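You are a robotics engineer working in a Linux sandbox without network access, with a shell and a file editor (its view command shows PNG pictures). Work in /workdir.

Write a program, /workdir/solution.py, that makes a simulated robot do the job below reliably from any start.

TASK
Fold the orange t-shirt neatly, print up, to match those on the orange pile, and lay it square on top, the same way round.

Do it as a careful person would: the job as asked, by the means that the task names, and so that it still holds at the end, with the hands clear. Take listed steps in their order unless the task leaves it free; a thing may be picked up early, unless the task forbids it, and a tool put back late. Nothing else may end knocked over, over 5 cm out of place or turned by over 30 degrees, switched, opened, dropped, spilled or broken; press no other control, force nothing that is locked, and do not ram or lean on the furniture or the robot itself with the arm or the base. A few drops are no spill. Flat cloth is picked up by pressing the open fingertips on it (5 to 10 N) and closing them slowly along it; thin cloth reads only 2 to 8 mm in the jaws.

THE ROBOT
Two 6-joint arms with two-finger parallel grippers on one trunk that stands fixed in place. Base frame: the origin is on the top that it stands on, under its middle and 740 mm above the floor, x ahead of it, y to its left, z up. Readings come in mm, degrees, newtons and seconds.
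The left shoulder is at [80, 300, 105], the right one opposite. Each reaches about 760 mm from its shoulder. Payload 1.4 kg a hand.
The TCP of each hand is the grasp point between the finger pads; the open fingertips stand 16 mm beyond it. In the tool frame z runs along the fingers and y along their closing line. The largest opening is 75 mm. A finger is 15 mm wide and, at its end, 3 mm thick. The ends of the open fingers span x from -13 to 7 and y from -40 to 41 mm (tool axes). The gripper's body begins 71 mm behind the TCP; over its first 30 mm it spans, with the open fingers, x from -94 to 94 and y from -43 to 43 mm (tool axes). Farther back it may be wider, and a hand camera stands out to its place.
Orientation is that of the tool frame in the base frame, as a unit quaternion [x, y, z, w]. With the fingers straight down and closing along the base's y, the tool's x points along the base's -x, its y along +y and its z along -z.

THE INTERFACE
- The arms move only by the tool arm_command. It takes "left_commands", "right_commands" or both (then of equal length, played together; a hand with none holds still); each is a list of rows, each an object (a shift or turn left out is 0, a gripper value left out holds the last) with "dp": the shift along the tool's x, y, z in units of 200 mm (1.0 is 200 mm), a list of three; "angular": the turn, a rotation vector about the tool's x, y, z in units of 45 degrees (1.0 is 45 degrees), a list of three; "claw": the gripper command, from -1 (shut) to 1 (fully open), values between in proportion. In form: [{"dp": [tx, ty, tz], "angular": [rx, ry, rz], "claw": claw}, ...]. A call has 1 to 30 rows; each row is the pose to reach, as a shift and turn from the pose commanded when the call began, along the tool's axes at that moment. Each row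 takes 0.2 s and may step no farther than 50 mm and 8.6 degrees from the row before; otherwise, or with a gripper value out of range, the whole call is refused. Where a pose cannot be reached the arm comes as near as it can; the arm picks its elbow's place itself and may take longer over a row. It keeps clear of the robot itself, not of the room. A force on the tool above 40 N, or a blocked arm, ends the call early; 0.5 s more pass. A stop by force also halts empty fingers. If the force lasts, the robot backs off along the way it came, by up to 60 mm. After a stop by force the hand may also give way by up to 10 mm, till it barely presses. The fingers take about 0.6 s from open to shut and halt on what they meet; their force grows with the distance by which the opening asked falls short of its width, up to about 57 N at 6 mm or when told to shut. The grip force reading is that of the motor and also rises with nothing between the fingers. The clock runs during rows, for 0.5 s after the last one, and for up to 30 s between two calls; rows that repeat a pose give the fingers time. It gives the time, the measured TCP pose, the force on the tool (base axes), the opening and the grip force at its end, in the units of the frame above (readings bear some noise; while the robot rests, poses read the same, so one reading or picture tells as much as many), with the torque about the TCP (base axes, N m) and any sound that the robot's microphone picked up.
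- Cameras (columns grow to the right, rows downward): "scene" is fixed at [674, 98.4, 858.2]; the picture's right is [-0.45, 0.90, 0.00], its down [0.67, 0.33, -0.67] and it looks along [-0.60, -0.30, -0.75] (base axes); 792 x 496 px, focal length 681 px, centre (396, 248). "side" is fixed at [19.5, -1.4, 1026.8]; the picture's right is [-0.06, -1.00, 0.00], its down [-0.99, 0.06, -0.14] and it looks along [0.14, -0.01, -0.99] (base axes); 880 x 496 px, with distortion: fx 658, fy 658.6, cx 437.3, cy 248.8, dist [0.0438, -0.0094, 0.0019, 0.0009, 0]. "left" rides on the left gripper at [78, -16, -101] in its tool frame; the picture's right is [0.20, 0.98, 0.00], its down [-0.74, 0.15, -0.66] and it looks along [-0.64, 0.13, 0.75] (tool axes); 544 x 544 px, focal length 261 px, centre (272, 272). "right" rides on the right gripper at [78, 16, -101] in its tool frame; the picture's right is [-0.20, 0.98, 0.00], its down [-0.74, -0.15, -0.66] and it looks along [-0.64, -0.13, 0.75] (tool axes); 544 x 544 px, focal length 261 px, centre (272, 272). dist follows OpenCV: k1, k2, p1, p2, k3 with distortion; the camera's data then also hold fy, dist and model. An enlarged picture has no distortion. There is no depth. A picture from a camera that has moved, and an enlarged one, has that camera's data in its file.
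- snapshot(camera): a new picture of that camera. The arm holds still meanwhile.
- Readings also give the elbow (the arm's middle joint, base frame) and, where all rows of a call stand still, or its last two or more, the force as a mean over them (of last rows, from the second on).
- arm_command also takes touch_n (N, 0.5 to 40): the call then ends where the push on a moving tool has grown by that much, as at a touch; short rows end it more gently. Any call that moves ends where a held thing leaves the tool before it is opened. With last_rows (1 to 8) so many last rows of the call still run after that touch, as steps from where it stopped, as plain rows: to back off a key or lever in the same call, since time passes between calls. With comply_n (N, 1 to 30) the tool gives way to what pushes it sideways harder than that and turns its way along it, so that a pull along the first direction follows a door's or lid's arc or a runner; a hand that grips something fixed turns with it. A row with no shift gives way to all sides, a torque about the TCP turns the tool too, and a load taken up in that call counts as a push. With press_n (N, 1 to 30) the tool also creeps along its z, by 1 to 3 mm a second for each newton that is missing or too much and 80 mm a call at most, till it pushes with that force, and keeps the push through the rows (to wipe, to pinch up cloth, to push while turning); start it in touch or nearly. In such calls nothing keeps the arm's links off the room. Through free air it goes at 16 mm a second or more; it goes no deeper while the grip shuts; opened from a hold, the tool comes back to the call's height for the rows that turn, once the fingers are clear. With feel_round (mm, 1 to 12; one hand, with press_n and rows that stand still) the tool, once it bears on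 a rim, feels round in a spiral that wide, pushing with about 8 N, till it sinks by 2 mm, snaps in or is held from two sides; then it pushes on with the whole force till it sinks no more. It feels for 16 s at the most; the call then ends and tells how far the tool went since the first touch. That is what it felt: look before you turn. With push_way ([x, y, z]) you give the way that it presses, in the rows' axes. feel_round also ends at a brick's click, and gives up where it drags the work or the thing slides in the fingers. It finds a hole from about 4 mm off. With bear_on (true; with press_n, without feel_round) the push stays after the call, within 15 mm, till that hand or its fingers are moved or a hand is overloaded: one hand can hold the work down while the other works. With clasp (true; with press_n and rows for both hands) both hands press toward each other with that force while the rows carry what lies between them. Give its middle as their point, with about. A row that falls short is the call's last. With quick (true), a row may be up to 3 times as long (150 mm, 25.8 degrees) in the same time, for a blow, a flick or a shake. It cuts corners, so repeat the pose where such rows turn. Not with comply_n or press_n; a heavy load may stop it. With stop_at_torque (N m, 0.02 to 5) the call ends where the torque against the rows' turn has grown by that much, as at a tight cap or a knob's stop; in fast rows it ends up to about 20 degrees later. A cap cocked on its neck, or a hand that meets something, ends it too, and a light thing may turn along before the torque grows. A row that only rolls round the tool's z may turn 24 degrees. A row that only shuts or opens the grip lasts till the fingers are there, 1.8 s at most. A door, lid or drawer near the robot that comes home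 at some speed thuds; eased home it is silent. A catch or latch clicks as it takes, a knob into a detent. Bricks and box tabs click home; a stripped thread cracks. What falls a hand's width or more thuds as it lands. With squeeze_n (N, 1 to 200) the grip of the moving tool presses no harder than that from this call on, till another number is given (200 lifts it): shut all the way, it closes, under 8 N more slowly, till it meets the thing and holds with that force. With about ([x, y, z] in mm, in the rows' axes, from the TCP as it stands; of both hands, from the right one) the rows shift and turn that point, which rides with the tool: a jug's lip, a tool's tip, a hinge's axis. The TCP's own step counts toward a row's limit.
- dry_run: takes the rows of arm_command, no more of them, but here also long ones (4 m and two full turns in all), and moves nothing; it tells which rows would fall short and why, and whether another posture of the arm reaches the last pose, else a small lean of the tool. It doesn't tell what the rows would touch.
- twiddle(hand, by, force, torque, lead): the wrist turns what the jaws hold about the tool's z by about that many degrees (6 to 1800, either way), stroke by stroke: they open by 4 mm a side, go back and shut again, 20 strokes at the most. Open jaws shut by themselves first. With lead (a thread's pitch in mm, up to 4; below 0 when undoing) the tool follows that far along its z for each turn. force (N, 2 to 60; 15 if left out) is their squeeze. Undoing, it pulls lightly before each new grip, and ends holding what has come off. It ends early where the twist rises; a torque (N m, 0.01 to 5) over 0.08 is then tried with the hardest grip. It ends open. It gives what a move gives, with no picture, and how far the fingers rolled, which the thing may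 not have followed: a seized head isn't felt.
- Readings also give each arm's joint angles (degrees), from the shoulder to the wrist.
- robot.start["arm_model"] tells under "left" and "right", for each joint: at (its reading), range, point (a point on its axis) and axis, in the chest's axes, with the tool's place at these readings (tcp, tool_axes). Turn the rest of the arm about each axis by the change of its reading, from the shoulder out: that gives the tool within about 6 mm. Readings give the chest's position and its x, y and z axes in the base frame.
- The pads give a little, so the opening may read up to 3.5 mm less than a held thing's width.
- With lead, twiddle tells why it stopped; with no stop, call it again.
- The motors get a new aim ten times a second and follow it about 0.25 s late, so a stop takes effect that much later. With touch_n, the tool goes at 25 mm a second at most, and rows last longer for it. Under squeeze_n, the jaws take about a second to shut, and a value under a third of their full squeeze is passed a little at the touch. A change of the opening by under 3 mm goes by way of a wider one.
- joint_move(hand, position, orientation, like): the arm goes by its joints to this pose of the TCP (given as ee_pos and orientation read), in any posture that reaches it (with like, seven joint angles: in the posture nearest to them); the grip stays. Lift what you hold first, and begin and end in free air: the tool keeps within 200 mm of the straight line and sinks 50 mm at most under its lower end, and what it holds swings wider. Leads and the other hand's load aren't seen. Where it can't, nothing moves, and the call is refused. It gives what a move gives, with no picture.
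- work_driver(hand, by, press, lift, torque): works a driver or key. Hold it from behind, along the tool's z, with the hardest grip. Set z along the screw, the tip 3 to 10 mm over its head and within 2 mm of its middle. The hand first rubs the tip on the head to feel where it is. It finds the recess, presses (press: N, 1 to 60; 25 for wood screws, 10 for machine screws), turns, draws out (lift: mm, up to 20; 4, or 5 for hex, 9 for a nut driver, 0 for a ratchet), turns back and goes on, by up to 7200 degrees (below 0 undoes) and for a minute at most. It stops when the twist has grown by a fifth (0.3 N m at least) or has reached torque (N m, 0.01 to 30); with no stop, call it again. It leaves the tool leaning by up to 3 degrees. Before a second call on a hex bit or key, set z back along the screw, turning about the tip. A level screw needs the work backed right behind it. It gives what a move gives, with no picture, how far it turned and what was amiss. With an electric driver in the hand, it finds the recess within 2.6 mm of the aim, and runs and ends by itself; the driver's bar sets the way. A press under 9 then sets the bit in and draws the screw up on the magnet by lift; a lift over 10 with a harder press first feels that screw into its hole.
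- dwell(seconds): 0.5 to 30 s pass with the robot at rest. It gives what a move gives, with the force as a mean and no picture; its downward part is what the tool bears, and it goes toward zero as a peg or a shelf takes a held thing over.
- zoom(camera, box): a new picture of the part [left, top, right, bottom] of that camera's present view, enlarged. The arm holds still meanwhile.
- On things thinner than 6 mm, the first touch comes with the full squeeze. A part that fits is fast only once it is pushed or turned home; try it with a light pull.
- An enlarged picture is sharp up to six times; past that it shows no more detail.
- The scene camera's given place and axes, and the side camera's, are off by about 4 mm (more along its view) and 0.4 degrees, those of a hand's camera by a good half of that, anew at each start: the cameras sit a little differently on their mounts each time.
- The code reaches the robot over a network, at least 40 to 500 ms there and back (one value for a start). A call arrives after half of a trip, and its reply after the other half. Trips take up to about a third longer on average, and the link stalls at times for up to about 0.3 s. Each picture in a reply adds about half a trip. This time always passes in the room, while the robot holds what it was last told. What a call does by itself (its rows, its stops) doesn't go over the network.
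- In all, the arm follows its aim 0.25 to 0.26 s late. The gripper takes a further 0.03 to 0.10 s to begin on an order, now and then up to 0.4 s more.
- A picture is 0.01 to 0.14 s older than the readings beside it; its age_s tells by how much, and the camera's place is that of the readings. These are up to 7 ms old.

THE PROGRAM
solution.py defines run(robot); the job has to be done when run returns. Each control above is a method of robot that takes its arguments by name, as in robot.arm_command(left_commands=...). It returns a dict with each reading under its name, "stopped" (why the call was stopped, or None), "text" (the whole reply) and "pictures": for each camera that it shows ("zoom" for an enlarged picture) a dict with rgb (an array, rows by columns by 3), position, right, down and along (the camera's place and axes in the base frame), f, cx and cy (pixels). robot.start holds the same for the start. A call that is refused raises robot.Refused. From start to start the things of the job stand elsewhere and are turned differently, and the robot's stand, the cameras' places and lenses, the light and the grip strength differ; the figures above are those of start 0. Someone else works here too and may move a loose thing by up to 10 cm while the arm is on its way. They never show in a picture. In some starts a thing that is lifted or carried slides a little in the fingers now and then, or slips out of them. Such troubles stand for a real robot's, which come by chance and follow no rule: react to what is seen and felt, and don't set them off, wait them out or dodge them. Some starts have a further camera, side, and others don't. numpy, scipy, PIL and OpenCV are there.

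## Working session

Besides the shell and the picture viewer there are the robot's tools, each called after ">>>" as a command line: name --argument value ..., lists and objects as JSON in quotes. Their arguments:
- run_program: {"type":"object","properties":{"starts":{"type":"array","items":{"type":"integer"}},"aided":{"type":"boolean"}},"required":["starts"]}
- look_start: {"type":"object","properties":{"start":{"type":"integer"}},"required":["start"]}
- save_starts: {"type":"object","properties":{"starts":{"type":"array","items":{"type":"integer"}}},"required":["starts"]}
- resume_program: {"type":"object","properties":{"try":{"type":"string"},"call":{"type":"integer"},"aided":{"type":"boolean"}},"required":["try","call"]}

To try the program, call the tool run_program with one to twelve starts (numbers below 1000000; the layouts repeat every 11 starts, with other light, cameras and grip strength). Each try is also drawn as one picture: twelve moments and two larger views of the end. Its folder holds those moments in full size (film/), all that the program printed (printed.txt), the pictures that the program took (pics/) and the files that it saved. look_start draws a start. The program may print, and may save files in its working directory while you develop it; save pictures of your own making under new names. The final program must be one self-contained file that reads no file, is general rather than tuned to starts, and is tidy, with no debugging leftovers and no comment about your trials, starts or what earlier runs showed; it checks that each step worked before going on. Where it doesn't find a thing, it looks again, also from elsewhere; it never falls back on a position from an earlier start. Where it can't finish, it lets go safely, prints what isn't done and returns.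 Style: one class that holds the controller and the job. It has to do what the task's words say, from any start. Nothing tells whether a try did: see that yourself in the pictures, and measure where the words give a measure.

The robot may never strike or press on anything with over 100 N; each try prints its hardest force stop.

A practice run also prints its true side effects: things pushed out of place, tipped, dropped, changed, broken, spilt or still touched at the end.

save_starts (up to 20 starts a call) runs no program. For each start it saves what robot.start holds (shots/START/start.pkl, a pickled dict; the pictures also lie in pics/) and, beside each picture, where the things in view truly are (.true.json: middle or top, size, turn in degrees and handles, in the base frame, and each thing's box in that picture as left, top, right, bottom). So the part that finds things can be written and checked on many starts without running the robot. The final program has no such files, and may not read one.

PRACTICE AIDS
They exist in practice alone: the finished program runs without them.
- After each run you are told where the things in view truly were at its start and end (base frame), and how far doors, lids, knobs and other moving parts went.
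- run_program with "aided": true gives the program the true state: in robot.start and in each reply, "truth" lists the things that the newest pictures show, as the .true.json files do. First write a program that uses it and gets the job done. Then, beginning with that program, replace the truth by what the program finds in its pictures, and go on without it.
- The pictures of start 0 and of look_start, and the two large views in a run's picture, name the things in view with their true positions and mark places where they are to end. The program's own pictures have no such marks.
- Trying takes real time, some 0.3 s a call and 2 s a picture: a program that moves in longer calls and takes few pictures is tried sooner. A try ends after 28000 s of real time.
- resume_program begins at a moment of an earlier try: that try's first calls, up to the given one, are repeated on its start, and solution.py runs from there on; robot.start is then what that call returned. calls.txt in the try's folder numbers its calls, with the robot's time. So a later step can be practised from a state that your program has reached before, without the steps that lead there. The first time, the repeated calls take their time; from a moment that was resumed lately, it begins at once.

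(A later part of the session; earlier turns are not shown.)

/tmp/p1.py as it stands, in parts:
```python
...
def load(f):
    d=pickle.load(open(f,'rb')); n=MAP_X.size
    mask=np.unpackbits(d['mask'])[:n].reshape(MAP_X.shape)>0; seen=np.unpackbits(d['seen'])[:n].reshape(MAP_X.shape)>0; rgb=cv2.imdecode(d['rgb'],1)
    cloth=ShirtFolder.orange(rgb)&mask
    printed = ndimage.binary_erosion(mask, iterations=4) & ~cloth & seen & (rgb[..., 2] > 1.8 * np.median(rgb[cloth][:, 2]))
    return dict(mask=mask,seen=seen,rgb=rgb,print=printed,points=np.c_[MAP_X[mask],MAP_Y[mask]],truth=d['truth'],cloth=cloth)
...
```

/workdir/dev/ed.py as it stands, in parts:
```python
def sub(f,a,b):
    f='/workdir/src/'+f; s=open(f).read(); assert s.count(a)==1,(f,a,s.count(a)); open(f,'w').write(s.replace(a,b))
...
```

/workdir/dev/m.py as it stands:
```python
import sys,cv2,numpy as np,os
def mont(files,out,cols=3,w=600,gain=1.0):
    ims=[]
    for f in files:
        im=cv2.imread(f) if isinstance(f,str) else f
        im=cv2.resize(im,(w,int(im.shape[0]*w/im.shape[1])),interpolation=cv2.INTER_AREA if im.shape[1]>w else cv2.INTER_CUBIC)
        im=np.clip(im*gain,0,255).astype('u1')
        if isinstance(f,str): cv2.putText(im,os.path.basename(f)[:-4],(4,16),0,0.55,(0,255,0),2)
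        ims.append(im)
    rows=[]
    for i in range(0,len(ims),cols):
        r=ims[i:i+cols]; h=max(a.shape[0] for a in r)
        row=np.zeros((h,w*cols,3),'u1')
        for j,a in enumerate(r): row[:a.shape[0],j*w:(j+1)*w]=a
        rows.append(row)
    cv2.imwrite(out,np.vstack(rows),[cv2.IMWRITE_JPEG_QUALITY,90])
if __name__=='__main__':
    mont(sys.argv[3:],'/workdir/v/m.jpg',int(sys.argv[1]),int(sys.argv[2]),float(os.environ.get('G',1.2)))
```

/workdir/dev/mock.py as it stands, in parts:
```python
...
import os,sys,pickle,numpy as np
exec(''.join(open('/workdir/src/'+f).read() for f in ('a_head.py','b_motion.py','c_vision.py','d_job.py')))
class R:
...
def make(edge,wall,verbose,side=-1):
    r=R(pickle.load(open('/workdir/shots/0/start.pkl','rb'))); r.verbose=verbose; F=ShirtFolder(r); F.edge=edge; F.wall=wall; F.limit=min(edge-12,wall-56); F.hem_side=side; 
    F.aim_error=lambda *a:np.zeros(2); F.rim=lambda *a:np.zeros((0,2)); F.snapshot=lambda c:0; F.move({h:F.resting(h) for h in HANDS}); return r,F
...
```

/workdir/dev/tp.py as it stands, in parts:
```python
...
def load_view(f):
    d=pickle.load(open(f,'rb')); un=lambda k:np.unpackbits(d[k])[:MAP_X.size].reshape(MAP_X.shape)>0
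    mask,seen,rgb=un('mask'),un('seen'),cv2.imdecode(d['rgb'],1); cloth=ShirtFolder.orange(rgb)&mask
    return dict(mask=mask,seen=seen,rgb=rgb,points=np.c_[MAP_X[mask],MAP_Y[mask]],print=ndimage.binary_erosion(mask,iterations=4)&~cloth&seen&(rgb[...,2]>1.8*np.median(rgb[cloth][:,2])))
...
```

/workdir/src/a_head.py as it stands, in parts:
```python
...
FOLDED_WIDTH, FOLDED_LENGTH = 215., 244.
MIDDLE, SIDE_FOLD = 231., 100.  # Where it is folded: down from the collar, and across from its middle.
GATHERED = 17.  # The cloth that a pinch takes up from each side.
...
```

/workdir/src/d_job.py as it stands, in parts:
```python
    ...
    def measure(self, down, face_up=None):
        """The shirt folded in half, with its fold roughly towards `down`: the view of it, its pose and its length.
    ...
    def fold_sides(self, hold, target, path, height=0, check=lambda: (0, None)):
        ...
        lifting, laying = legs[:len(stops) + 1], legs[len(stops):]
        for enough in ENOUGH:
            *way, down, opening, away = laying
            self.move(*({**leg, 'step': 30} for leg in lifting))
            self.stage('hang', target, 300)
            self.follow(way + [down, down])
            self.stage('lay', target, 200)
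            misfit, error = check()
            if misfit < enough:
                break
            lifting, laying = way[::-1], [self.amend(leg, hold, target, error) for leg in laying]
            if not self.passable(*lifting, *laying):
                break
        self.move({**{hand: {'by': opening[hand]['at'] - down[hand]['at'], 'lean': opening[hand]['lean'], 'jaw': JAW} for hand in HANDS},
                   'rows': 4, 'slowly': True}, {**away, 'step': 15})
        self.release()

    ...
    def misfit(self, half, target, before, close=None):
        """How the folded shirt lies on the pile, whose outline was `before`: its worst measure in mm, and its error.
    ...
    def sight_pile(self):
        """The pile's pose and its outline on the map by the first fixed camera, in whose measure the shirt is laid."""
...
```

```bash
cd /workdir; cat > dev/tm.py <<'E'
exec(open('/workdir/dev/tp.py').read().split("if __name__")[0])
for s in(35,36,37,39,41,42,44):
    d=f'runs/036_start{s}/'; r,F=make(600,600,False); v=load_view(sorted(glob.glob(d+'v*_measure.pkl'))[-1]); F.look=lambda *a:v
    half=F.measure(270); tg=np.array(eval([l for l in open(d+'log.txt') if 'NOTE target' in l][-1].split('target')[1].split(']')[0]+']'))
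    hs=[pickle.load(open(f,'rb')) for f in sorted(glob.glob(d+'h*.pkl'))]; h=[h for h in hs if h['p']['rgb'].shape[1]>600][-1]
    F.pile=tg+[5,3,1]; F.snapshot=lambda c:h['p']; F.pose=lambda k:h['pose'][k]; t2,before=F.sight_pile(); print(s,tg,t2,before.sum()*4)
    for st in('lay','laid'):
        P={}
        for cam in('side','scene'):
            f=sorted(glob.glob(d+f'z*_{st}_{cam}.pkl'))[-1]; q=pickle.load(open(f,'rb')); P[cam]=dict(q['p'],rgb=cv2.imread(f[:-3]+'jpg')[...,::-1])
        F.pose=lambda h:q['pose'][h]; F.snapshot=P.get; F.note=lambda *a:print('   ',st,*[np.round(x,1) for x in a[1:]],end=' '); print(round(F.misfit(half,tg,before)[0]))
E
python3 dev/tm.py
```

```text
35 [ 328.  -121.5    6.4] [ 328.  -121.5    6.4] 47424
    lay [12. 20.  7.] 0.7 [12.  20.  14.7 22.4  7.8  0.   0. ] [15.3 15.1  4.6] 22
    laid [10. 20.  9.] 0.9 [10.  20.  18.9 20.2 19.1  0.   0. ] [11.9 18.6  4.9] 20
36 [ 336.7 -138.9   -9.7] [ 336.7 -138.9   -9.7] 42476
    lay [-2.  8. -1.] 0.2 [-2.   8.  -2.1  0.   5.5 29.4  0. ] [-16.3  10.2  -9. ] 29
    laid [ 0.  8. -6.] 0.9 [  0.    8.  -12.6   0.   27.1  36.3   0. ] [-10.1  14.3  -7.7] 36
37 [ 334.3  116.6 -174.1] [ 334.3  116.6 -174.1] 45712
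    lay [12.  2. -2.] 0.6 [12.   2.  -4.2  0.   1.7 30.7  0. ] [-9.8  2.8 -2.7] 31
    laid [ 0. 12. -1.] 0.6 [ 0.  12.  -2.1 13.4 19.7 28.7  0. ] [-4.  15.1  1.5] 29
39 [ 285.6 -176.9   21.9] [ 285.6 -176.9   21.9] 44824
    lay [ 6.  -4.   4.5] 0.8 [ 6.  -4.   9.5 15.7  0.   5.5  0. ] [ 3.6 -4.1  3.3] 16
    laid [ 6.  -4.   4.5] 0.8 [ 6.  -4.   9.5 14.2  3.3  5.5  0.5] [3.7 0.4 2.3] 14
41 [ 309.6 -174.7   18.5] [ 309.6 -174.7   18.5] 50664
    lay [ 10. -10.   5.] 0.7 [ 10.  -10.   10.5  22.1   0.    0.    1.5] [14.  -9.6  5.6] 22
    laid [10. -8.  6.] 0.8 [10.  -8.  12.6 20.2  0.   0.   0.9] [10.  -4.7  3.9] 20
42 [ 333.  -193.4  -17.6] [ 333.  -193.4  -17.6] 23928
    lay [-4.  6. -5.] 0.4 [ -4.    6.  -10.5   0.    7.6  13.2   0. ] [-5.8  6.2 -5.4] 13
    laid [-2.   6.  -4.5] 0.8 [-2.   6.  -9.5  0.  21.4 13.2  0. ] [-3.4 10.1 -5.9] 21
44 [336.2 113.3 178.1] [336.2 113.3 178.1] 46740
    lay [-4.  10.  -0.5] 0.8 [-4.  10.  -1.   0.  12.5 18.8  0. ] [-9.5 10.8 -1.6] 19
    laid [-4.  16.   0.5] 0.8 [-4.  16.   1.   3.  19.1 20.4  0. ] [-6.  16.8 -0.9] 20
```

```bash
cd /workdir; sed -i 's/MIDDLE, SIDE_FOLD = 231., 100./MIDDLE, SIDE_FOLD = 231., 97./' src/a_head.py; cat src/{a_head,b_motion,c_vision,d_job,z_dev}.py > solution.py; python3 -c "import solution; print(solution.SIDE_FOLD, solution.ENOUGH)"; cp -r src src_v13
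```

```text
97.0 (0, 0, 0, inf)
```

>>> run_program --starts '[33,34,20,38,40,43,45,46,47,48,50,52]' --aided true

```text
start 33: the program ran to its end; ended at 232 s after 131 calls; force stops 0; side effects: club tee is still touched; picture: runs/037_start33/film.png
truly, at the start (base frame, mm): orange t-shirt middle [146.0, 12.0, 30.0], its own corners (two of the hem, then the upper outer ends) [[224.0, -6.0, 2.0], [156.0, 41.0, 4.0], [154.0, 98.0, 1.0], [205.0, -75.0, 1.0]], the middle of its top edge [46.0, 32.0, 9.0], 18% lying open; folded orange t-shirt middle [205.0, 520.0, 31.0], turned 90.0 degrees; folded orange t-shirt middle [196.0, 516.0, 10.0], turned 88.0 degrees
truly, at the end (base frame, mm): orange t-shirt middle [336.0, -179.0, 12.0], its own corners (two of the hem, then the upper outer ends) [[215.0, -85.0, 2.0], [399.0, -47.0, 1.0], [358.0, -137.0, 1.0], [258.0, -243.0, 1.0]], the middle of its top edge [323.0, -61.0, 7.0], 34% lying open
              ~~~~~~~~~~~~~~^^^^^^^^^^^^^^^^^^^
  File "solution.py", line 1115, in set_aside
    self.fold_sides(self.take_side(half, self.hem_side, target), target, ASIDE)
    ~~~~~~~~~~~~~~~^^^^^^^^^^^^^^^^^^^^^^^^^^^^^^^^^^^^^^^^^^^^^^^^^^^^^^^^^^^^
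  File "solution.py", line 1105, in fold_sides
    lifting, laying = way[::-1], [self.amend(leg, hold, target, error) for leg in laying]
                                  ~~~~~~~~~~^^^^^^^^^^^^^^^^^^^^^^^^^^
  File "solution.py", line 1073, in amend
    along, across = -error[:2] - np.radians(error[2]) * np.array([-hold['side'] * SIDE_FOLD, hold[hand]['along']])
                     ~~~~~^^^^
TypeError: 'NoneType' object is not subscriptable

start 34: the program ran to its end; ended at 452 s after 207 calls; force stops 0; side effects: club tee is still touched; picture: runs/037_start34/film.png
truly, at the start (base frame, mm): orange t-shirt middle [162.0, -102.0, 30.0], its own corners (two of the hem, then the upper outer ends) [[82.0, -91.0, 2.0], [154.0, -132.0, 4.0], [160.0, -189.0, 1.0], [96.0, -20.0, 1.0]], the middle of its top edge [263.0, -115.0, 9.0], 18% lying open; folded orange t-shirt middle [112.0, -540.0, 10.0], turned -63.0 degrees; folded orange t-shirt middle [106.0, -549.0, 31.0], turned -60.0 degrees
truly, at the end (base frame, mm): orange t-shirt middle [298.0, -7.0, 13.0], its own corners (two of the hem, then the upper outer ends) [[104.0, -148.0, 47.0], [140.0, 140.0, 35.0], [374.0, 178.0, 38.0], [352.0, -145.0, 1.0]], the middle of its top edge [510.0, -9.0, 6.0], 65% lying open; folded orange t-shirt middle [112.0, -540.0, 10.0], turned -63.0 degrees; folded orange t-shirt middle [106.0, -549.0, 31.0], turned -60.0 degrees
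out of time

start 20: the program ran to its end; ended at 229 s after 131 calls; force stops 0; side effects: club tee is still touched; picture: runs/037_start20/film.png
truly, at the start (base frame, mm): orange t-shirt middle [231.0, -126.0, 30.0], its own corners (two of the hem, then the upper outer ends) [[152.0, -138.0, 2.0], [232.0, -157.0, 4.0], [254.0, -209.0, 1.0], [145.0, -66.0, 1.0]], the middle of its top edge [332.0, -109.0, 9.0], 18% lying open; folded orange t-shirt middle [121.0, -565.0, 10.0], turned -113.0 degrees; folded orange t-shirt middle [111.0, -567.0, 31.0], turned -110.0 degrees
truly, at the end (base frame, mm): orange t-shirt middle [342.0, 146.0, 12.0], its own corners (two of the hem, then the upper outer ends) [[228.0, 270.0, 2.0], [367.0, 233.0, 1.0], [328.0, 142.0, 1.0], [240.0, 149.0, 1.0]], the middle of its top edge [377.0, 272.0, 5.0], 32% lying open
              ~~~~~~~~~~~~~~^^^^^^^^^^^^^^^^^^^
  File "solution.py", line 1115, in set_aside
    self.fold_sides(self.take_side(half, self.hem_side, target), target, ASIDE)
    ~~~~~~~~~~~~~~~^^^^^^^^^^^^^^^^^^^^^^^^^^^^^^^^^^^^^^^^^^^^^^^^^^^^^^^^^^^^
  File "solution.py", line 1105, in fold_sides
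    lifting, laying = way[::-1], [self.amend(leg, hold, target, error) for leg in laying]
                                  ~~~~~~~~~~^^^^^^^^^^^^^^^^^^^^^^^^^^
  File "solution.py", line 1073, in amend
    along, across = -error[:2] - np.radians(error[2]) * np.array([-hold['side'] * SIDE_FOLD, hold[hand]['along']])
                     ~~~~~^^^^
TypeError: 'NoneType' object is not subscriptable

start 38: the program ran to its end; ended at 392 s after 207 calls; force stops 0; side effects: club tee is still touched; picture: runs/037_start38/film.png
truly, at the start (base frame, mm): orange t-shirt middle [221.0, -67.0, 30.0], its own corners (two of the hem, then the upper outer ends) [[142.0, -79.0, 2.0], [222.0, -98.0, 4.0], [244.0, -150.0, 1.0], [135.0, -7.0, 1.0]], the middle of its top edge [322.0, -50.0, 9.0], 18% lying open; folded orange t-shirt middle [193.0, -545.0, 10.0], turned -62.0 degrees; folded orange t-shirt middle [187.0, -554.0, 31.0], turned -59.0 degrees
truly, at the end (base frame, mm): orange t-shirt middle [339.0, 149.0, 13.0], its own corners (two of the hem, then the upper outer ends) [[228.0, 268.0, 2.0], [383.0, 251.0, 2.0], [358.0, 183.0, 1.0], [239.0, 109.0, 1.0]], the middle of its top edge [339.0, 266.0, 14.0], 32% lying open
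Trouble 184: prepare the shirt did not fold neatly in half
              ~~~~~~~~~~~~~~^^^^^^^^^^^^^^^^^^^
  File "solution.py", line 1115, in set_aside
    self.fold_sides(self.take_side(half, self.hem_side, target), target, ASIDE)
    ~~~~~~~~~~~~~~~^^^^^^^^^^^^^^^^^^^^^^^^^^^^^^^^^^^^^^^^^^^^^^^^^^^^^^^^^^^^
  File "solution.py", line 1105, in fold_sides
    lifting, laying = way[::-1], [self.amend(leg, hold, target, error) for leg in laying]
                                  ~~~~~~~~~~^^^^^^^^^^^^^^^^^^^^^^^^^^
  File "solution.py", line 1073, in amend
    along, across = -error[:2] - np.radians(error[2]) * np.array([-hold['side'] * SIDE_FOLD, hold[hand]['along']])
                     ~~~~~^^^^
TypeError: 'NoneType' object is not subscriptable

start 40: the program ran to its end; ended at 221 s after 131 calls; force stops 0; side effects: club tee is still touched; picture: runs/037_start40/film.png
truly, at the start (base frame, mm): orange t-shirt middle [207.0, -116.0, 30.0], its own corners (two of the hem, then the upper outer ends) [[134.0, -82.0, 2.0], [191.0, -142.0, 4.0], [180.0, -198.0, 1.0], [169.0, -19.0, 1.0]], the middle of its top edge [301.0, -158.0, 9.0], 18% lying open; folded orange t-shirt middle [248.0, -518.0, 10.0], turned -93.0 degrees; folded orange t-shirt middle [240.0, -520.0, 31.0], turned -91.0 degrees
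truly, at the end (base frame, mm): orange t-shirt middle [345.0, 141.0, 11.0], its own corners (two of the hem, then the upper outer ends) [[213.0, 256.0, 2.0], [380.0, 269.0, 1.0], [418.0, 201.0, 1.0], [271.0, 138.0, 2.0]], the middle of its top edge [355.0, 260.0, 13.0], 34% lying open
              ~~~~~~~~~~~~~~^^^^^^^^^^^^^^^^^^^
  File "solution.py", line 1115, in set_aside
    self.fold_sides(self.take_side(half, self.hem_side, target), target, ASIDE)
    ~~~~~~~~~~~~~~~^^^^^^^^^^^^^^^^^^^^^^^^^^^^^^^^^^^^^^^^^^^^^^^^^^^^^^^^^^^^
  File "solution.py", line 1105, in fold_sides
    lifting, laying = way[::-1], [self.amend(leg, hold, target, error) for leg in laying]
                                  ~~~~~~~~~~^^^^^^^^^^^^^^^^^^^^^^^^^^
  File "solution.py", line 1073, in amend
    along, across = -error[:2] - np.radians(error[2]) * np.array([-hold['side'] * SIDE_FOLD, hold[hand]['along']])
                     ~~~~~^^^^
TypeError: 'NoneType' object is not subscriptable

start 43: the program ran to its end; ended at 259 s after 122 calls; force stops 0; side effects: club tee is still touched; picture: runs/037_start43/film.png
truly, at the start (base frame, mm): orange t-shirt middle [189.0, -148.0, 30.0], its own corners (two of the hem, then the upper outer ends) [[115.0, -117.0, 2.0], [174.0, -175.0, 4.0], [165.0, -232.0, 1.0], [147.0, -52.0, 1.0]], the middle of its top edge [284.0, -187.0, 9.0], 18% lying open; folded orange t-shirt middle [186.0, -527.0, 10.0], turned -62.0 degrees; folded orange t-shirt middle [180.0, -536.0, 31.0], turned -60.0 degrees
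truly, at the end (base frame, mm): orange t-shirt middle [343.0, 143.0, 13.0], its own corners (two of the hem, then the upper outer ends) [[253.0, 248.0, 2.0], [380.0, 226.0, 2.0], [347.0, 164.0, 1.0], [251.0, 220.0, 10.0]], the middle of its top edge [389.0, 268.0, 9.0], 33% lying open
              ~~~~~~~~~~~~~~^^^^^^^^^^^^^^^^^^^
  File "solution.py", line 1115, in set_aside
    self.fold_sides(self.take_side(half, self.hem_side, target), target, ASIDE)
    ~~~~~~~~~~~~~~~^^^^^^^^^^^^^^^^^^^^^^^^^^^^^^^^^^^^^^^^^^^^^^^^^^^^^^^^^^^^
  File "solution.py", line 1105, in fold_sides
    lifting, laying = way[::-1], [self.amend(leg, hold, target, error) for leg in laying]
                                  ~~~~~~~~~~^^^^^^^^^^^^^^^^^^^^^^^^^^
  File "solution.py", line 1073, in amend
    along, across = -error[:2] - np.radians(error[2]) * np.array([-hold['side'] * SIDE_FOLD, hold[hand]['along']])
                     ~~~~~^^^^
TypeError: 'NoneType' object is not subscriptable

start 45: the program ran to its end; ended at 267 s after 133 calls; force stops 0; side effects: club tee is still touched; picture: runs/037_start45/film.png
truly, at the start (base frame, mm): orange t-shirt middle [162.0, -102.0, 30.0], its own corners (two of the hem, then the upper outer ends) [[82.0, -91.0, 2.0], [154.0, -132.0, 4.0], [160.0, -189.0, 1.0], [96.0, -20.0, 1.0]], the middle of its top edge [263.0, -115.0, 9.0], 18% lying open; folded orange t-shirt middle [112.0, -540.0, 10.0], turned -63.0 degrees; folded orange t-shirt middle [106.0, -549.0, 31.0], turned -60.0 degrees
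truly, at the end (base frame, mm): orange t-shirt middle [343.0, 151.0, 12.0], its own corners (two of the hem, then the upper outer ends) [[239.0, 272.0, 2.0], [378.0, 245.0, 2.0], [357.0, 169.0, 1.0], [240.0, 135.0, 6.0]], the middle of its top edge [361.0, 276.0, 7.0], 33% lying open
              ~~~~~~~~~~~~~~^^^^^^^^^^^^^^^^^^^
  File "solution.py", line 1115, in set_aside
    self.fold_sides(self.take_side(half, self.hem_side, target), target, ASIDE)
    ~~~~~~~~~~~~~~~^^^^^^^^^^^^^^^^^^^^^^^^^^^^^^^^^^^^^^^^^^^^^^^^^^^^^^^^^^^^
  File "solution.py", line 1105, in fold_sides
    lifting, laying = way[::-1], [self.amend(leg, hold, target, error) for leg in laying]
                                  ~~~~~~~~~~^^^^^^^^^^^^^^^^^^^^^^^^^^
  File "solution.py", line 1073, in amend
    along, across = -error[:2] - np.radians(error[2]) * np.array([-hold['side'] * SIDE_FOLD, hold[hand]['along']])
                     ~~~~~^^^^
TypeError: 'NoneType' object is not subscriptable

start 46: the program ran to its end; ended at 261 s after 121 calls; force stops 0; side effects: club tee is still touched; picture: runs/037_start46/film.png
truly, at the start (base frame, mm): orange t-shirt middle [183.0, -132.0, 30.0], its own corners (two of the hem, then the upper outer ends) [[120.0, -82.0, 2.0], [161.0, -153.0, 4.0], [137.0, -205.0, 1.0], [168.0, -28.0, 1.0]], the middle of its top edge [264.0, -194.0, 9.0], 18% lying open; folded orange t-shirt middle [134.0, -554.0, 10.0], turned -89.0 degrees; folded orange t-shirt middle [123.0, -561.0, 31.0], turned -87.0 degrees
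truly, at the end (base frame, mm): orange t-shirt middle [338.0, 144.0, 13.0], its own corners (two of the hem, then the upper outer ends) [[240.0, 235.0, 2.0], [377.0, 248.0, 2.0], [351.0, 204.0, 1.0], [229.0, 126.0, 1.0]], the middle of its top edge [352.0, 265.0, 2.0], 33% lying open
              ~~~~~~~~~~~~~~^^^^^^^^^^^^^^^^^^^
  File "solution.py", line 1115, in set_aside
    self.fold_sides(self.take_side(half, self.hem_side, target), target, ASIDE)
    ~~~~~~~~~~~~~~~^^^^^^^^^^^^^^^^^^^^^^^^^^^^^^^^^^^^^^^^^^^^^^^^^^^^^^^^^^^^
  File "solution.py", line 1105, in fold_sides
    lifting, laying = way[::-1], [self.amend(leg, hold, target, error) for leg in laying]
                                  ~~~~~~~~~~^^^^^^^^^^^^^^^^^^^^^^^^^^
  File "solution.py", line 1073, in amend
    along, across = -error[:2] - np.radians(error[2]) * np.array([-hold['side'] * SIDE_FOLD, hold[hand]['along']])
                     ~~~~~^^^^
TypeError: 'NoneType' object is not subscriptable

start 47: the program ran to its end; ended at 173 s after 96 calls; force stops 0; side effects: club tee is still touched; picture: runs/037_start47/film.png
truly, at the start (base frame, mm): orange t-shirt middle [195.0, -38.0, 30.0], its own corners (two of the hem, then the upper outer ends) [[123.0, -3.0, 2.0], [179.0, -64.0, 4.0], [167.0, -120.0, 1.0], [158.0, 60.0, 1.0]], the middle of its top edge [288.0, -81.0, 9.0], 17% lying open
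truly, at the end (base frame, mm): orange t-shirt middle [347.0, 131.0, 11.0], its own corners (two of the hem, then the upper outer ends) [[235.0, 240.0, 2.0], [417.0, 237.0, 4.0], [363.0, 147.0, 1.0], [261.0, 123.0, 1.0]], the middle of its top edge [352.0, 253.0, 5.0], 33% lying open
              ~~~~~~~~~~~~~~^^^^^^^^^^^^^^^^^^^
  File "solution.py", line 1115, in set_aside
    self.fold_sides(self.take_side(half, self.hem_side, target), target, ASIDE)
    ~~~~~~~~~~~~~~~^^^^^^^^^^^^^^^^^^^^^^^^^^^^^^^^^^^^^^^^^^^^^^^^^^^^^^^^^^^^
  File "solution.py", line 1105, in fold_sides
    lifting, laying = way[::-1], [self.amend(leg, hold, target, error) for leg in laying]
                                  ~~~~~~~~~~^^^^^^^^^^^^^^^^^^^^^^^^^^
  File "solution.py", line 1073, in amend
    along, across = -error[:2] - np.radians(error[2]) * np.array([-hold['side'] * SIDE_FOLD, hold[hand]['along']])
                     ~~~~~^^^^
TypeError: 'NoneType' object is not subscriptable

start 48: the program ran to its end; ended at 236 s after 121 calls; force stops 0; side effects: club tee is still touched; picture: runs/037_start48/film.png
truly, at the start (base frame, mm): orange t-shirt middle [198.0, 67.0, 30.0], its own corners (two of the hem, then the upper outer ends) [[278.0, 77.0, 2.0], [198.0, 98.0, 4.0], [178.0, 151.0, 1.0], [282.0, 4.0, 1.0]], the middle of its top edge [97.0, 53.0, 9.0], 17% lying open; folded orange t-shirt middle [271.0, 509.0, 31.0], turned 92.0 degrees; folded orange t-shirt middle [263.0, 504.0, 10.0], turned 89.0 degrees
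truly, at the end (base frame, mm): orange t-shirt middle [332.0, -176.0, 13.0], its own corners (two of the hem, then the upper outer ends) [[291.0, -118.0, 2.0], [391.0, -94.0, 2.0], [360.0, -158.0, 1.0], [231.0, -138.0, 9.0]], the middle of its top edge [358.0, -49.0, 3.0], 36% lying open; flash card pack middle [319.0, -685.0, 9.0], turned 97.0 degrees
              ~~~~~~~~~~~~~~^^^^^^^^^^^^^^^^^^^
  File "solution.py", line 1115, in set_aside
    self.fold_sides(self.take_side(half, self.hem_side, target), target, ASIDE)
    ~~~~~~~~~~~~~~~^^^^^^^^^^^^^^^^^^^^^^^^^^^^^^^^^^^^^^^^^^^^^^^^^^^^^^^^^^^^
  File "solution.py", line 1105, in fold_sides
    lifting, laying = way[::-1], [self.amend(leg, hold, target, error) for leg in laying]
                                  ~~~~~~~~~~^^^^^^^^^^^^^^^^^^^^^^^^^^
  File "solution.py", line 1073, in amend
    along, across = -error[:2] - np.radians(error[2]) * np.array([-hold['side'] * SIDE_FOLD, hold[hand]['along']])
                     ~~~~~^^^^
TypeError: 'NoneType' object is not subscriptable

start 50: the program ran to its end; ended at 225 s after 121 calls; force stops 0; side effects: club tee is still touched; picture: runs/037_start50/film.png
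truly, at the start (base frame, mm): orange t-shirt middle [213.0, -55.0, 30.0], its own corners (two of the hem, then the upper outer ends) [[132.0, -50.0, 2.0], [207.0, -85.0, 4.0], [218.0, -141.0, 1.0], [141.0, 22.0, 1.0]], the middle of its top edge [315.0, -59.0, 9.0], 18% lying open; folded orange t-shirt middle [217.0, -523.0, 10.0], turned -77.0 degrees; folded orange t-shirt middle [207.0, -536.0, 31.0], turned -74.0 degrees
truly, at the end (base frame, mm): orange t-shirt middle [340.0, 146.0, 12.0], its own corners (two of the hem, then the upper outer ends) [[227.0, 261.0, 2.0], [430.0, 225.0, 9.0], [372.0, 171.0, 1.0], [260.0, 172.0, 1.0]], the middle of its top edge [362.0, 268.0, 10.0], 34% lying open
              ~~~~~~~~~~~~~~^^^^^^^^^^^^^^^^^^^
  File "solution.py", line 1115, in set_aside
    self.fold_sides(self.take_side(half, self.hem_side, target), target, ASIDE)
    ~~~~~~~~~~~~~~~^^^^^^^^^^^^^^^^^^^^^^^^^^^^^^^^^^^^^^^^^^^^^^^^^^^^^^^^^^^^
  File "solution.py", line 1105, in fold_sides
    lifting, laying = way[::-1], [self.amend(leg, hold, target, error) for leg in laying]
                                  ~~~~~~~~~~^^^^^^^^^^^^^^^^^^^^^^^^^^
  File "solution.py", line 1073, in amend
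    along, across = -error[:2] - np.radians(error[2]) * np.array([-hold['side'] * SIDE_FOLD, hold[hand]['along']])
                     ~~~~~^^^^
TypeError: 'NoneType' object is not subscriptable

start 52: the program ran to its end; ended at 271 s after 150 calls; force stops 0; side effects: club tee is still touched; picture: runs/037_start52/film.png
truly, at the start (base frame, mm): orange t-shirt middle [135.0, -49.0, 30.0], its own corners (two of the hem, then the upper outer ends) [[72.0, 1.0, 2.0], [113.0, -70.0, 4.0], [89.0, -122.0, 1.0], [120.0, 55.0, 1.0]], the middle of its top edge [216.0, -111.0, 9.0], 18% lying open; folded orange t-shirt middle [186.0, -492.0, 10.0], turned -76.0 degrees; folded orange t-shirt middle [176.0, -505.0, 31.0], turned -73.0 degrees
truly, at the end (base frame, mm): orange t-shirt middle [337.0, 135.0, 12.0], its own corners (two of the hem, then the upper outer ends) [[224.0, 251.0, 2.0], [385.0, 251.0, 2.0], [331.0, 154.0, 1.0], [239.0, 149.0, 7.0]], the middle of its top edge [358.0, 262.0, 8.0], 36% lying open
              ~~~~~~~~~~~~~~^^^^^^^^^^^^^^^^^^^
  File "solution.py", line 1115, in set_aside
    self.fold_sides(self.take_side(half, self.hem_side, target), target, ASIDE)
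    ~~~~~~~~~~~~~~~^^^^^^^^^^^^^^^^^^^^^^^^^^^^^^^^^^^^^^^^^^^^^^^^^^^^^^^^^^^^
  File "solution.py", line 1105, in fold_sides
    lifting, laying = way[::-1], [self.amend(leg, hold, target, error) for leg in laying]
                                  ~~~~~~~~~~^^^^^^^^^^^^^^^^^^^^^^^^^^
  File "solution.py", line 1073, in amend
    along, across = -error[:2] - np.radians(error[2]) * np.array([-hold['side'] * SIDE_FOLD, hold[hand]['along']])
                     ~~~~~^^^^
TypeError: 'NoneType' object is not subscriptable
```

```bash
cd /workdir; python3 - <<'E'
exec(open('/workdir/dev/ed.py').read())
sub('d_job.py',"if misfit < enough:","if misfit <= enough:")
E
python3 dev/hist.py runs/037_start*; grep -h -E "DETOUR" runs/037_start*/log.txt | wc -l; grep -c DETOUR runs/037_start*/log.txt | tr '\n' ' '; grep -h "NOTE measured" runs/037_start*/log.txt | cut -c1-90; grep -h "NOTE fold" runs/037_start*/log.txt
```

```text
start20 [30k p0] te te s460 [98k p0] s509 [96k p0] f194/24/80 s354 [149k p0] f35/12/26 s309 M( -18.6 224..3 sd-224.5)
start33 [31k p0] te te s550 [74k p0] f126/43/127 s465 [100k p2] f14/22/65 s352 [127k p0] f24/19/44 s328 M( -25.8 212..1 sd-253.4)
start34 [32k p0] te s509 [70k p0] s332 [93k p9] f121/34/117 s447 [55k p3] s429 [102k p0] f14/24/142 s502 [116k p0] f32/21/81 s330 [113k p0] f96/22/76 s514 [88k p1] [95k p1] te s444 [108k p0] s354 [124k p10] f69/15/84 s399 [117k p0] s449 [117k p1] f130/20/80 s317 [123k p0] f60/26/77
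start38 [30k p0] te te te s512 [64k p1] s342 [129k p0] f86/23/42 s303 M( -23.0 200..6 sd-207.9) !!@184
       [84k p8] te te s518 [91k p0] s469 [106k p0] f171/23/71 s347 [136k p0] f45/20/56 s303 M( -24.5 217..1 sd-249.1)
start40 [31k p0] te s425 [62k p0] s413 [101k p0] f169/41/81 s523 [116k p0] f143/23/75 s357 [134k p0] f48/21/37 s292 M( -25.3 212..2 sd-218.0)
start43 [30k p0] te s409 [69k p1] s473 [100k p0] s522 [110k p0] f152/19/80 s348 [135k p0] f37/15/32 s314 M( -24.0 230..1 sd-261.2)
start45 [30k p0] te te s451 [74k p4] s492 [118k p0] s498 [104k p0] f183/31/69 s347 [140k p0] f53/13/48 s303 M( -23.3 226..1 sd-214.0)
start46 [30k p0] te s448 [50k p0] s393 [92k p0] f195/42/87 s518 [105k p0] f163/20/68 s352 [140k p0] f49/13/40 s315 M( -23.2 231..1 sd-230.2)
start47 [30k p0] te s490 [77k p0] f263/37/49 s324 [126k p11] f92/22/36 HALVE@100 s320 M( 203.9 216..2 sd-228.7)
start48 [29k p0] te te s529 [83k p2] f128/42/90 s539 [83k p0] f82/18/89 s363 [147k p13] f43/17/41 HALVE@168 s319 M( 207.7 230..2 sd-205.7)
start50 [30k p0] te s431 [57k p0] s427 [87k p0] f207/31/72 s528 [111k p1] f2/19/112 s344 [143k p0] f42/14/22 s305 M( -24.3 216..1 sd-256.0)
start52 [31k p0] te te s426 [61k p0] s488 [75k p0] s519 [85k p0] f240/40/58 s518 [104k p0] f172/22/79 s352 [146k p0] f45/9/36 s308 M( -23.5 222..1 sd-243.3)
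11
runs/037_start20/log.txt:3 runs/037_start33/log.txt:3 runs/037_start34/log.txt:0 runs/037_start38/log.txt:0 runs/037_start40/log.txt:3 runs/037_start43/log.txt:0 runs/037_start45/log.txt:0 runs/037_start46/log.txt:0 runs/037_start47/log.txt:0 runs/037_start48/log.txt:1 runs/037_start50/log.txt:0 runs/037_start52/log.txt:1    NOTE measured [237.5, -32.2, -18.6] -23.1 223.7 3.3 -224.5 250.6 tops [17, 10, 5, 0, -1
   NOTE measured [208.0, -56.4, -25.8] -22.1 212.1 0.6 -253.4 211.8 tops [-14, -14, -12, -
   NOTE measured [246.8, -49.0, -23.0] -41.0 200.5 6.1 -207.9 195.2 tops [-26, -34, -39, -
   NOTE measured [240.9, -35.5, -24.5] -25.8 216.8 1.3 -249.1 214.5 tops [1, -1, -2, -10, 
   NOTE measured [240.0, -30.2, -25.3] -23.2 212.3 2.2 -218.0 218.7 tops [-5, -6, -5, -6, 
   NOTE measured [229.9, -40.6, -24.0] -21.5 229.7 1.0 -261.2 256.5 tops [16, 11, 4, -3, -
   NOTE measured [228.5, -43.8, -23.3] -17.0 226.4 0.6 -214.0 226.1 tops [16, 12, 7, -1, -
   NOTE measured [231.6, -26.1, -23.2] -13.4 231.0 1.2 -230.2 218.3 tops [30, 14, 11, 4, -
   NOTE measured [385.4, 80.6, 203.9] -27.0 215.8 1.6 -228.7 243.4 tops [-13, -13, -16, -1
   NOTE measured [389.8, 85.0, 207.7] -19.8 230.0 1.8 -205.7 192.3 tops [23, 10, 6, 0, -8,
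   NOTE measured [235.8, -38.4, -24.3] -23.3 215.6 0.9 -256.0 257.8 tops [26, 18, -11, -13
   NOTE measured [233.4, -20.9, -23.5] -17.9 222.2 0.8 -243.3 251.4 tops [4, -1, -2, -3, -
   NOTE fold [516.6, 9.1, 179.1] -0.1 242.0
   NOTE fold [495.0, 0.5, 182.7] 0.0 228.2
   NOTE fold [494.0, 0.3, 183.9] -0.0 228.4
   NOTE fold [520.3, -12.2, 178.7] -0.0 263.5
   NOTE fold [509.2, -3.7, 181.0] -0.0 240.0
   NOTE fold [530.7, -6.9, 180.6] 0.0 222.7
   NOTE fold [509.1, -30.8, 178.8] 0.0 245.7
   NOTE fold [520.1, 1.6, 180.5] -0.1 230.3
   NOTE fold [527.3, -33.4, 177.8] 0.0 230.6
   NOTE fold [516.3, 0.4, 180.2] 0.0 231.9
```

```bash
cd /workdir; python3 dev/m.py 6 330 $(ls runs/037_start34/v*.png | head -24)
```

```text
(no output)
```

View /workdir/v/m.jpg

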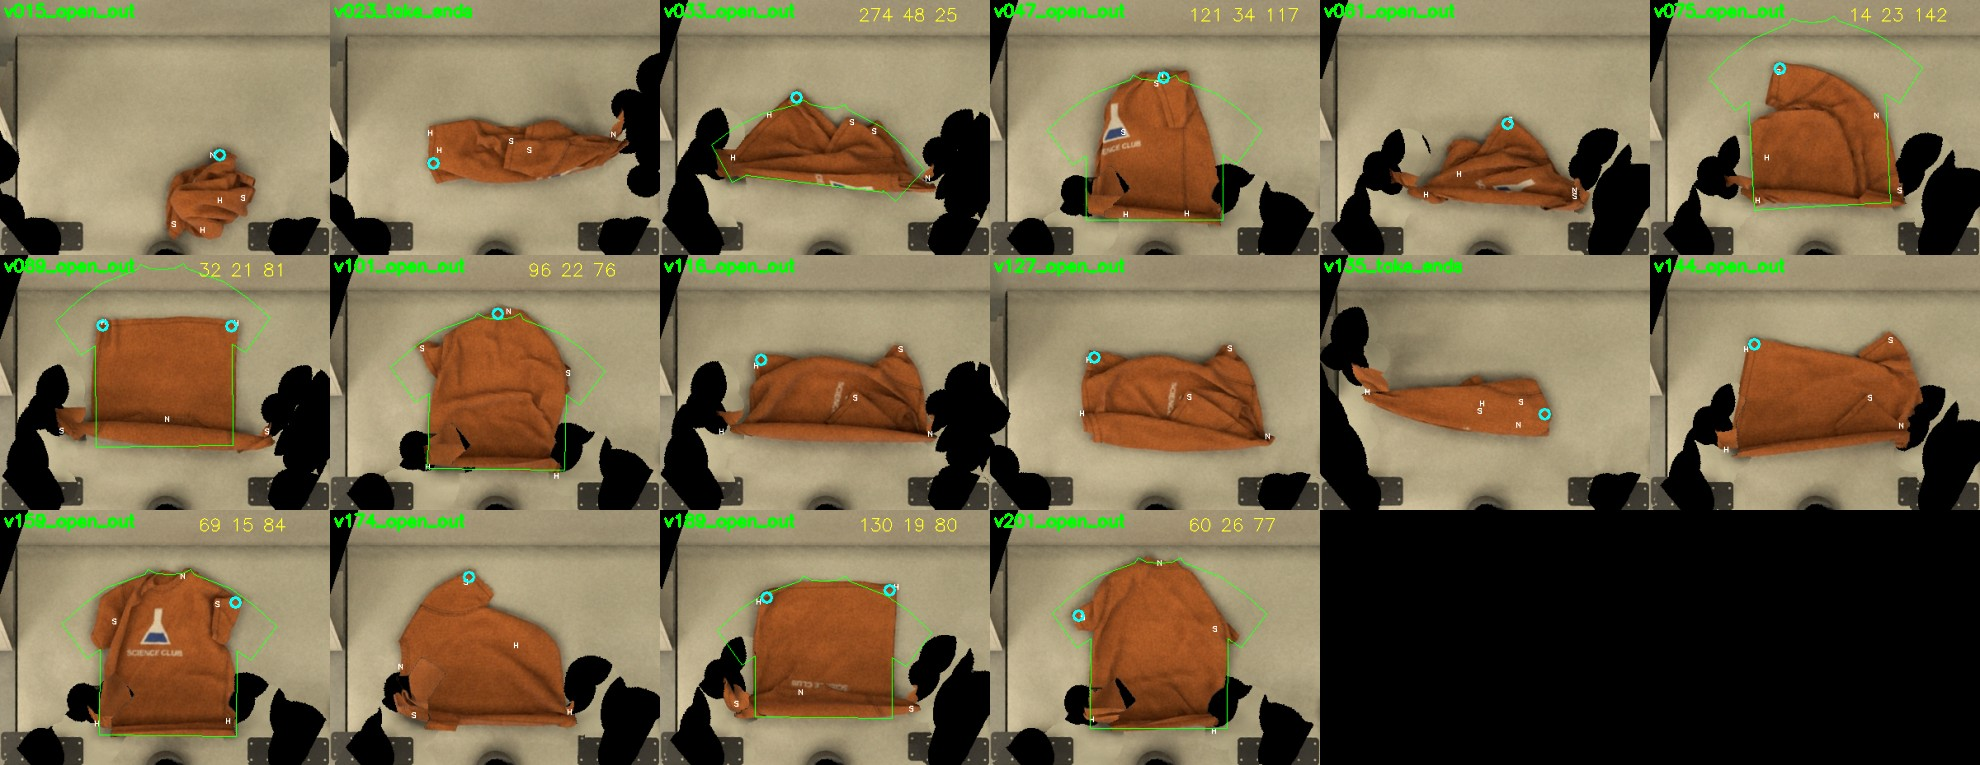

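```bash
cd /workdir; for s in 34 45 38 47 33; do echo == $s; grep -B4 -E "span 3[0-6]" runs/037_start$s/log.txt | grep -v "^--" | cut -d' ' -f2,3,5- | cut -c1-130 | head -20; done; python3 dev/m.py 6 330 $(for s in 20 33 38 40 43 45 46 47 48 50 52; do ls runs/037_start$s/v*_open_out.png | tail -1; done) $(for s in 20 33 38 40 43 45 46 47 48 50 52; do ls runs/037_start$s/v*_measure.png | tail -1; done)
```

```text
== 34
hang_up/hang_up 17 l[381, 137, 528] F[1, 1, 3] w2.5 r[384, -132, 540] F[1, 2, 6] w3.2 
hang_up/hang_up 1 l[383, 148, 541] F[-2, -1, -7] w2.5 r[384, -150, 544] F[-3, 0, -6] w3.2 
hang_up/hang_up 1 l[387, 161, 538] F[2, -6, 5] w2.5 r[389, -162, 536] F[1, 4, 6] w3.2 
hang_up/hang_up 4 l[377, 160, 522] F[0, 0, -5] w2.5 r[384, -158, 527] F[-2, 0, -5] w3.2 
  332.2
  None ('left', [467, 149], -126, [2, 4]) ('right', [467, -159], 122, [2, -4])
hang_up/hang_up 22 l[387, 151, 539] F[0, -3, -2] w2.2 r[392, -151, 533] F[-1, 1, -4] w2.9 
hang_up/hang_up 1 l[386, 162, 540] F[1, -4, 3] w2.2 r[387, -160, 535] F[1, 5, 4] w2.9 
hang_up/hang_up 4 l[382, 156, 537] F[0, 0, -2] w2.2 r[381, -154, 528] F[-1, 2, -4] w2.5 
  330.1
hang_up/hang_up 1 l[385, 147, 537] F[-2, 0, -9] w2.5 r[384, -148, 541] F[-2, 0, -7] w3.6 
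hang_up/hang_up 1 l[388, 160, 536] F[0, -2, -2] w2.5 r[387, -163, 535] F[0, 2, -7] w3.6 
hang_up/hang_up 1 l[389, 173, 537] F[1, -6, 3] w2.5 r[389, -173, 534] F[3, 6, 5] w3.6 
hang_up/hang_up 4 l[379, 168, 532] F[0, 0, 2] w2.5 r[385, -167, 531] F[0, 1, -1] w3.6 
  354.7
  None ('left', [424, 139], 53, [6, 7]) ('right', [444, -157], 123, [0, 0])
hang_up/hang_up 22 l[394, 147, 529] F[0, 0, -2] w4.0 r[396, -144, 525] F[0, 1, -4] w3.2 
hang_up/hang_up 1 l[390, 156, 534] F[1, -5, 2] w4.0 r[390, -153, 530] F[1, 5, 3] w3.2 
hang_up/hang_up 4 l[371, 151, 531] F[-1, 0, -5] w4.0 r[371, -148, 534] F[-2, 1, -5] w3.2 
  317.8
== 45
hang_up/hang_up 15 l[392, 148, 526] F[0, 1, -4] w1.5 r[390, -141, 534] F[-1, 2, -3] w2.9 
hang_up/hang_up 1 l[392, 158, 529] F[1, -2, 0] w1.5 r[389, -160, 539] F[1, 2, 4] w2.9 
hang_up/hang_up 1 l[391, 169, 532] F[0, -5, -6] w1.5 r[387, -170, 537] F[1, 5, 6] w2.9 
hang_up/hang_up 4 l[373, 165, 533] F[-1, 0, -5] w1.5 r[371, -164, 531] F[-2, 1, -6] w2.9 
  347.4
hang_up/hang_up 9 l[378, 126, 324] F[-3, 0, -4] w3.2 r[376, -123, 324] F[-4, -1, -7] w3.4 
hang_up/hang_up 1 l[384, 140, 322] F[4, -4, 6] w3.2 r[384, -137, 325] F[4, 3, 6] w3.4 
hang_up/hang_up 1 l[383, 147, 326] F[4, -6, 7] w3.2 r[383, -148, 324] F[3, 6, 6] w3.4 
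hang_up/hang_up 4 l[375, 141, 322] F[-3, -2, -7] w3.2 r[376, -145, 322] F[-3, 1, -7] w3.4 
  303.2
== 38
hang_up/hang_up 17 l[390, 145, 515] F[0, 1, -8] w2.6 r[392, -140, 536] F[0, 1, -3] w3.3 
hang_up/hang_up 1 l[390, 154, 526] F[0, -1, -3] w2.6 r[389, -158, 537] F[1, 3, 0] w3.3 
hang_up/hang_up 1 l[390, 167, 529] F[0, -5, -3] w2.6 r[388, -167, 538] F[2, 5, 4] w3.3 
hang_up/hang_up 4 l[385, 164, 528] F[0, 0, -4] w2.6 r[386, -164, 530] F[-1, 2, -7] w3.3 
  342.9
hang_up/hang_up 9 l[381, 126, 331] F[-3, 0, -7] w3.3 r[372, -125, 322] F[-4, -1, -6] w3.3 
hang_up/hang_up 1 l[388, 139, 326] F[4, -4, 7] w3.3 r[383, -139, 321] F[3, 4, 6] w3.3 
hang_up/hang_up 1 l[386, 148, 328] F[4, -6, 5] w3.3 r[384, -147, 326] F[4, 7, 6] w3.3 
hang_up/hang_up 4 l[386, 137, 323] F[-2, 0, -5] w3.3 r[383, -148, 327] F[-3, 1, -7] w3.3 
  303.5
hang_up/hang_up 16 l[391, 148, 531] F[0, 0, -6] w2.2 r[393, -151, 530] F[0, -1, -4] w3.3 
hang_up/hang_up 1 l[391, 158, 535] F[0, -3, 1] w2.2 r[392, -162, 535] F[0, 3, -3] w3.3 
hang_up/hang_up 1 l[386, 169, 538] F[0, -5, 0] w2.2 r[388, -170, 537] F[2, 6, 6] w3.3 
hang_up/hang_up 4 l[386, 162, 526] F[0, 0, 0] w2.2 r[381, -162, 526] F[-1, 3, -5] w3.3 
  347.3
hang_up/hang_up 10 l[378, 127, 322] F[-3, 1, -6] w3.3 r[374, -124, 322] F[-3, -2, -8] w4.1 
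hang_up/hang_up 1 l[386, 139, 324] F[4, -4, 5] w3.3 r[383, -139, 323] F[5, 4, 5] w4.1 
hang_up/hang_up 1 l[386, 148, 327] F[4, -6, 6] w3.3 r[384, -147, 326] F[3, 6, 6] w4.1 
hang_up/hang_up 4 l[378, 143, 328] F[-2, -1, -4] w3.3 r[373, -146, 330] F[-3, 0, -6] w4.1 
  303.9
== 47
hang_up/hang_up 17 l[383, 134, 524] F[0, 2, -1] w2.6 r[387, -127, 545] F[0, 1, 5] w2.6 
hang_up/hang_up 1 l[381, 148, 543] F[-2, -1, -7] w2.6 r[390, -143, 534] F[-1, 1, -6] w2.6 
hang_up/hang_up 1 l[387, 159, 537] F[2, -5, 5] w2.6 r[389, -156, 537] F[0, 3, 0] w2.6 
hang_up/hang_up 4 l[385, 157, 530] F[0, 0, -1] w2.6 r[385, -151, 527] F[0, 1, -3] w2.6 
  324.3
hang_up/hang_up 1 l[385, 133, 322] F[4, -4, 5] w3.2 r[387, -134, 323] F[4, 2, 5] w3.2 
hang_up/hang_up 1 l[382, 148, 323] F[3, -5, 6] w3.2 r[384, -148, 323] F[4, 4, 6] w3.2 
hang_up/hang_up 1 l[386, 156, 325] F[4, -7, 5] w3.2 r[385, -155, 324] F[4, 7, 5] w3.2 
hang_up/hang_up 4 l[371, 145, 335] F[-3, -1, -3] w3.2 r[371, -152, 326] F[-2, 0, -4] w3.2 
  320.0
== 33
hang_up/hang_up 17 l[391, 150, 527] F[0, 0, -5] w2.1 r[394, -149, 529] F[0, 0, -5] w3.8 
hang_up/hang_up 1 l[391, 162, 536] F[1, -3, 2] w2.1 r[389, -161, 535] F[0, 3, 2] w3.8 
hang_up/hang_up 1 l[386, 172, 540] F[1, -6, 5] w2.1 r[390, -172, 534] F[1, 6, -2] w3.8 
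hang_up/hang_up 4 l[372, 163, 532] F[-2, -1, -5] w2.1 r[372, -167, 530] F[0, 0, -4] w3.8 
  352.5
hang_up/hang_up 9 l[375, 134, 328] F[-2, 1, -5] w3.8 r[375, -132, 325] F[-2, 0, -5] w3.5 
hang_up/hang_up 1 l[384, 148, 324] F[3, -3, 6] w3.8 r[383, -147, 325] F[3, 3, 6] w3.5 
hang_up/hang_up 1 l[385, 160, 326] F[3, -6, 5] w3.8 r[384, -160, 325] F[3, 5, 6] w3.5 
hang_up/hang_up 4 l[375, 158, 329] F[-2, 0, -3] w3.8 r[375, -153, 329] F[-2, 0, -3] w3.5 
  328.5
```

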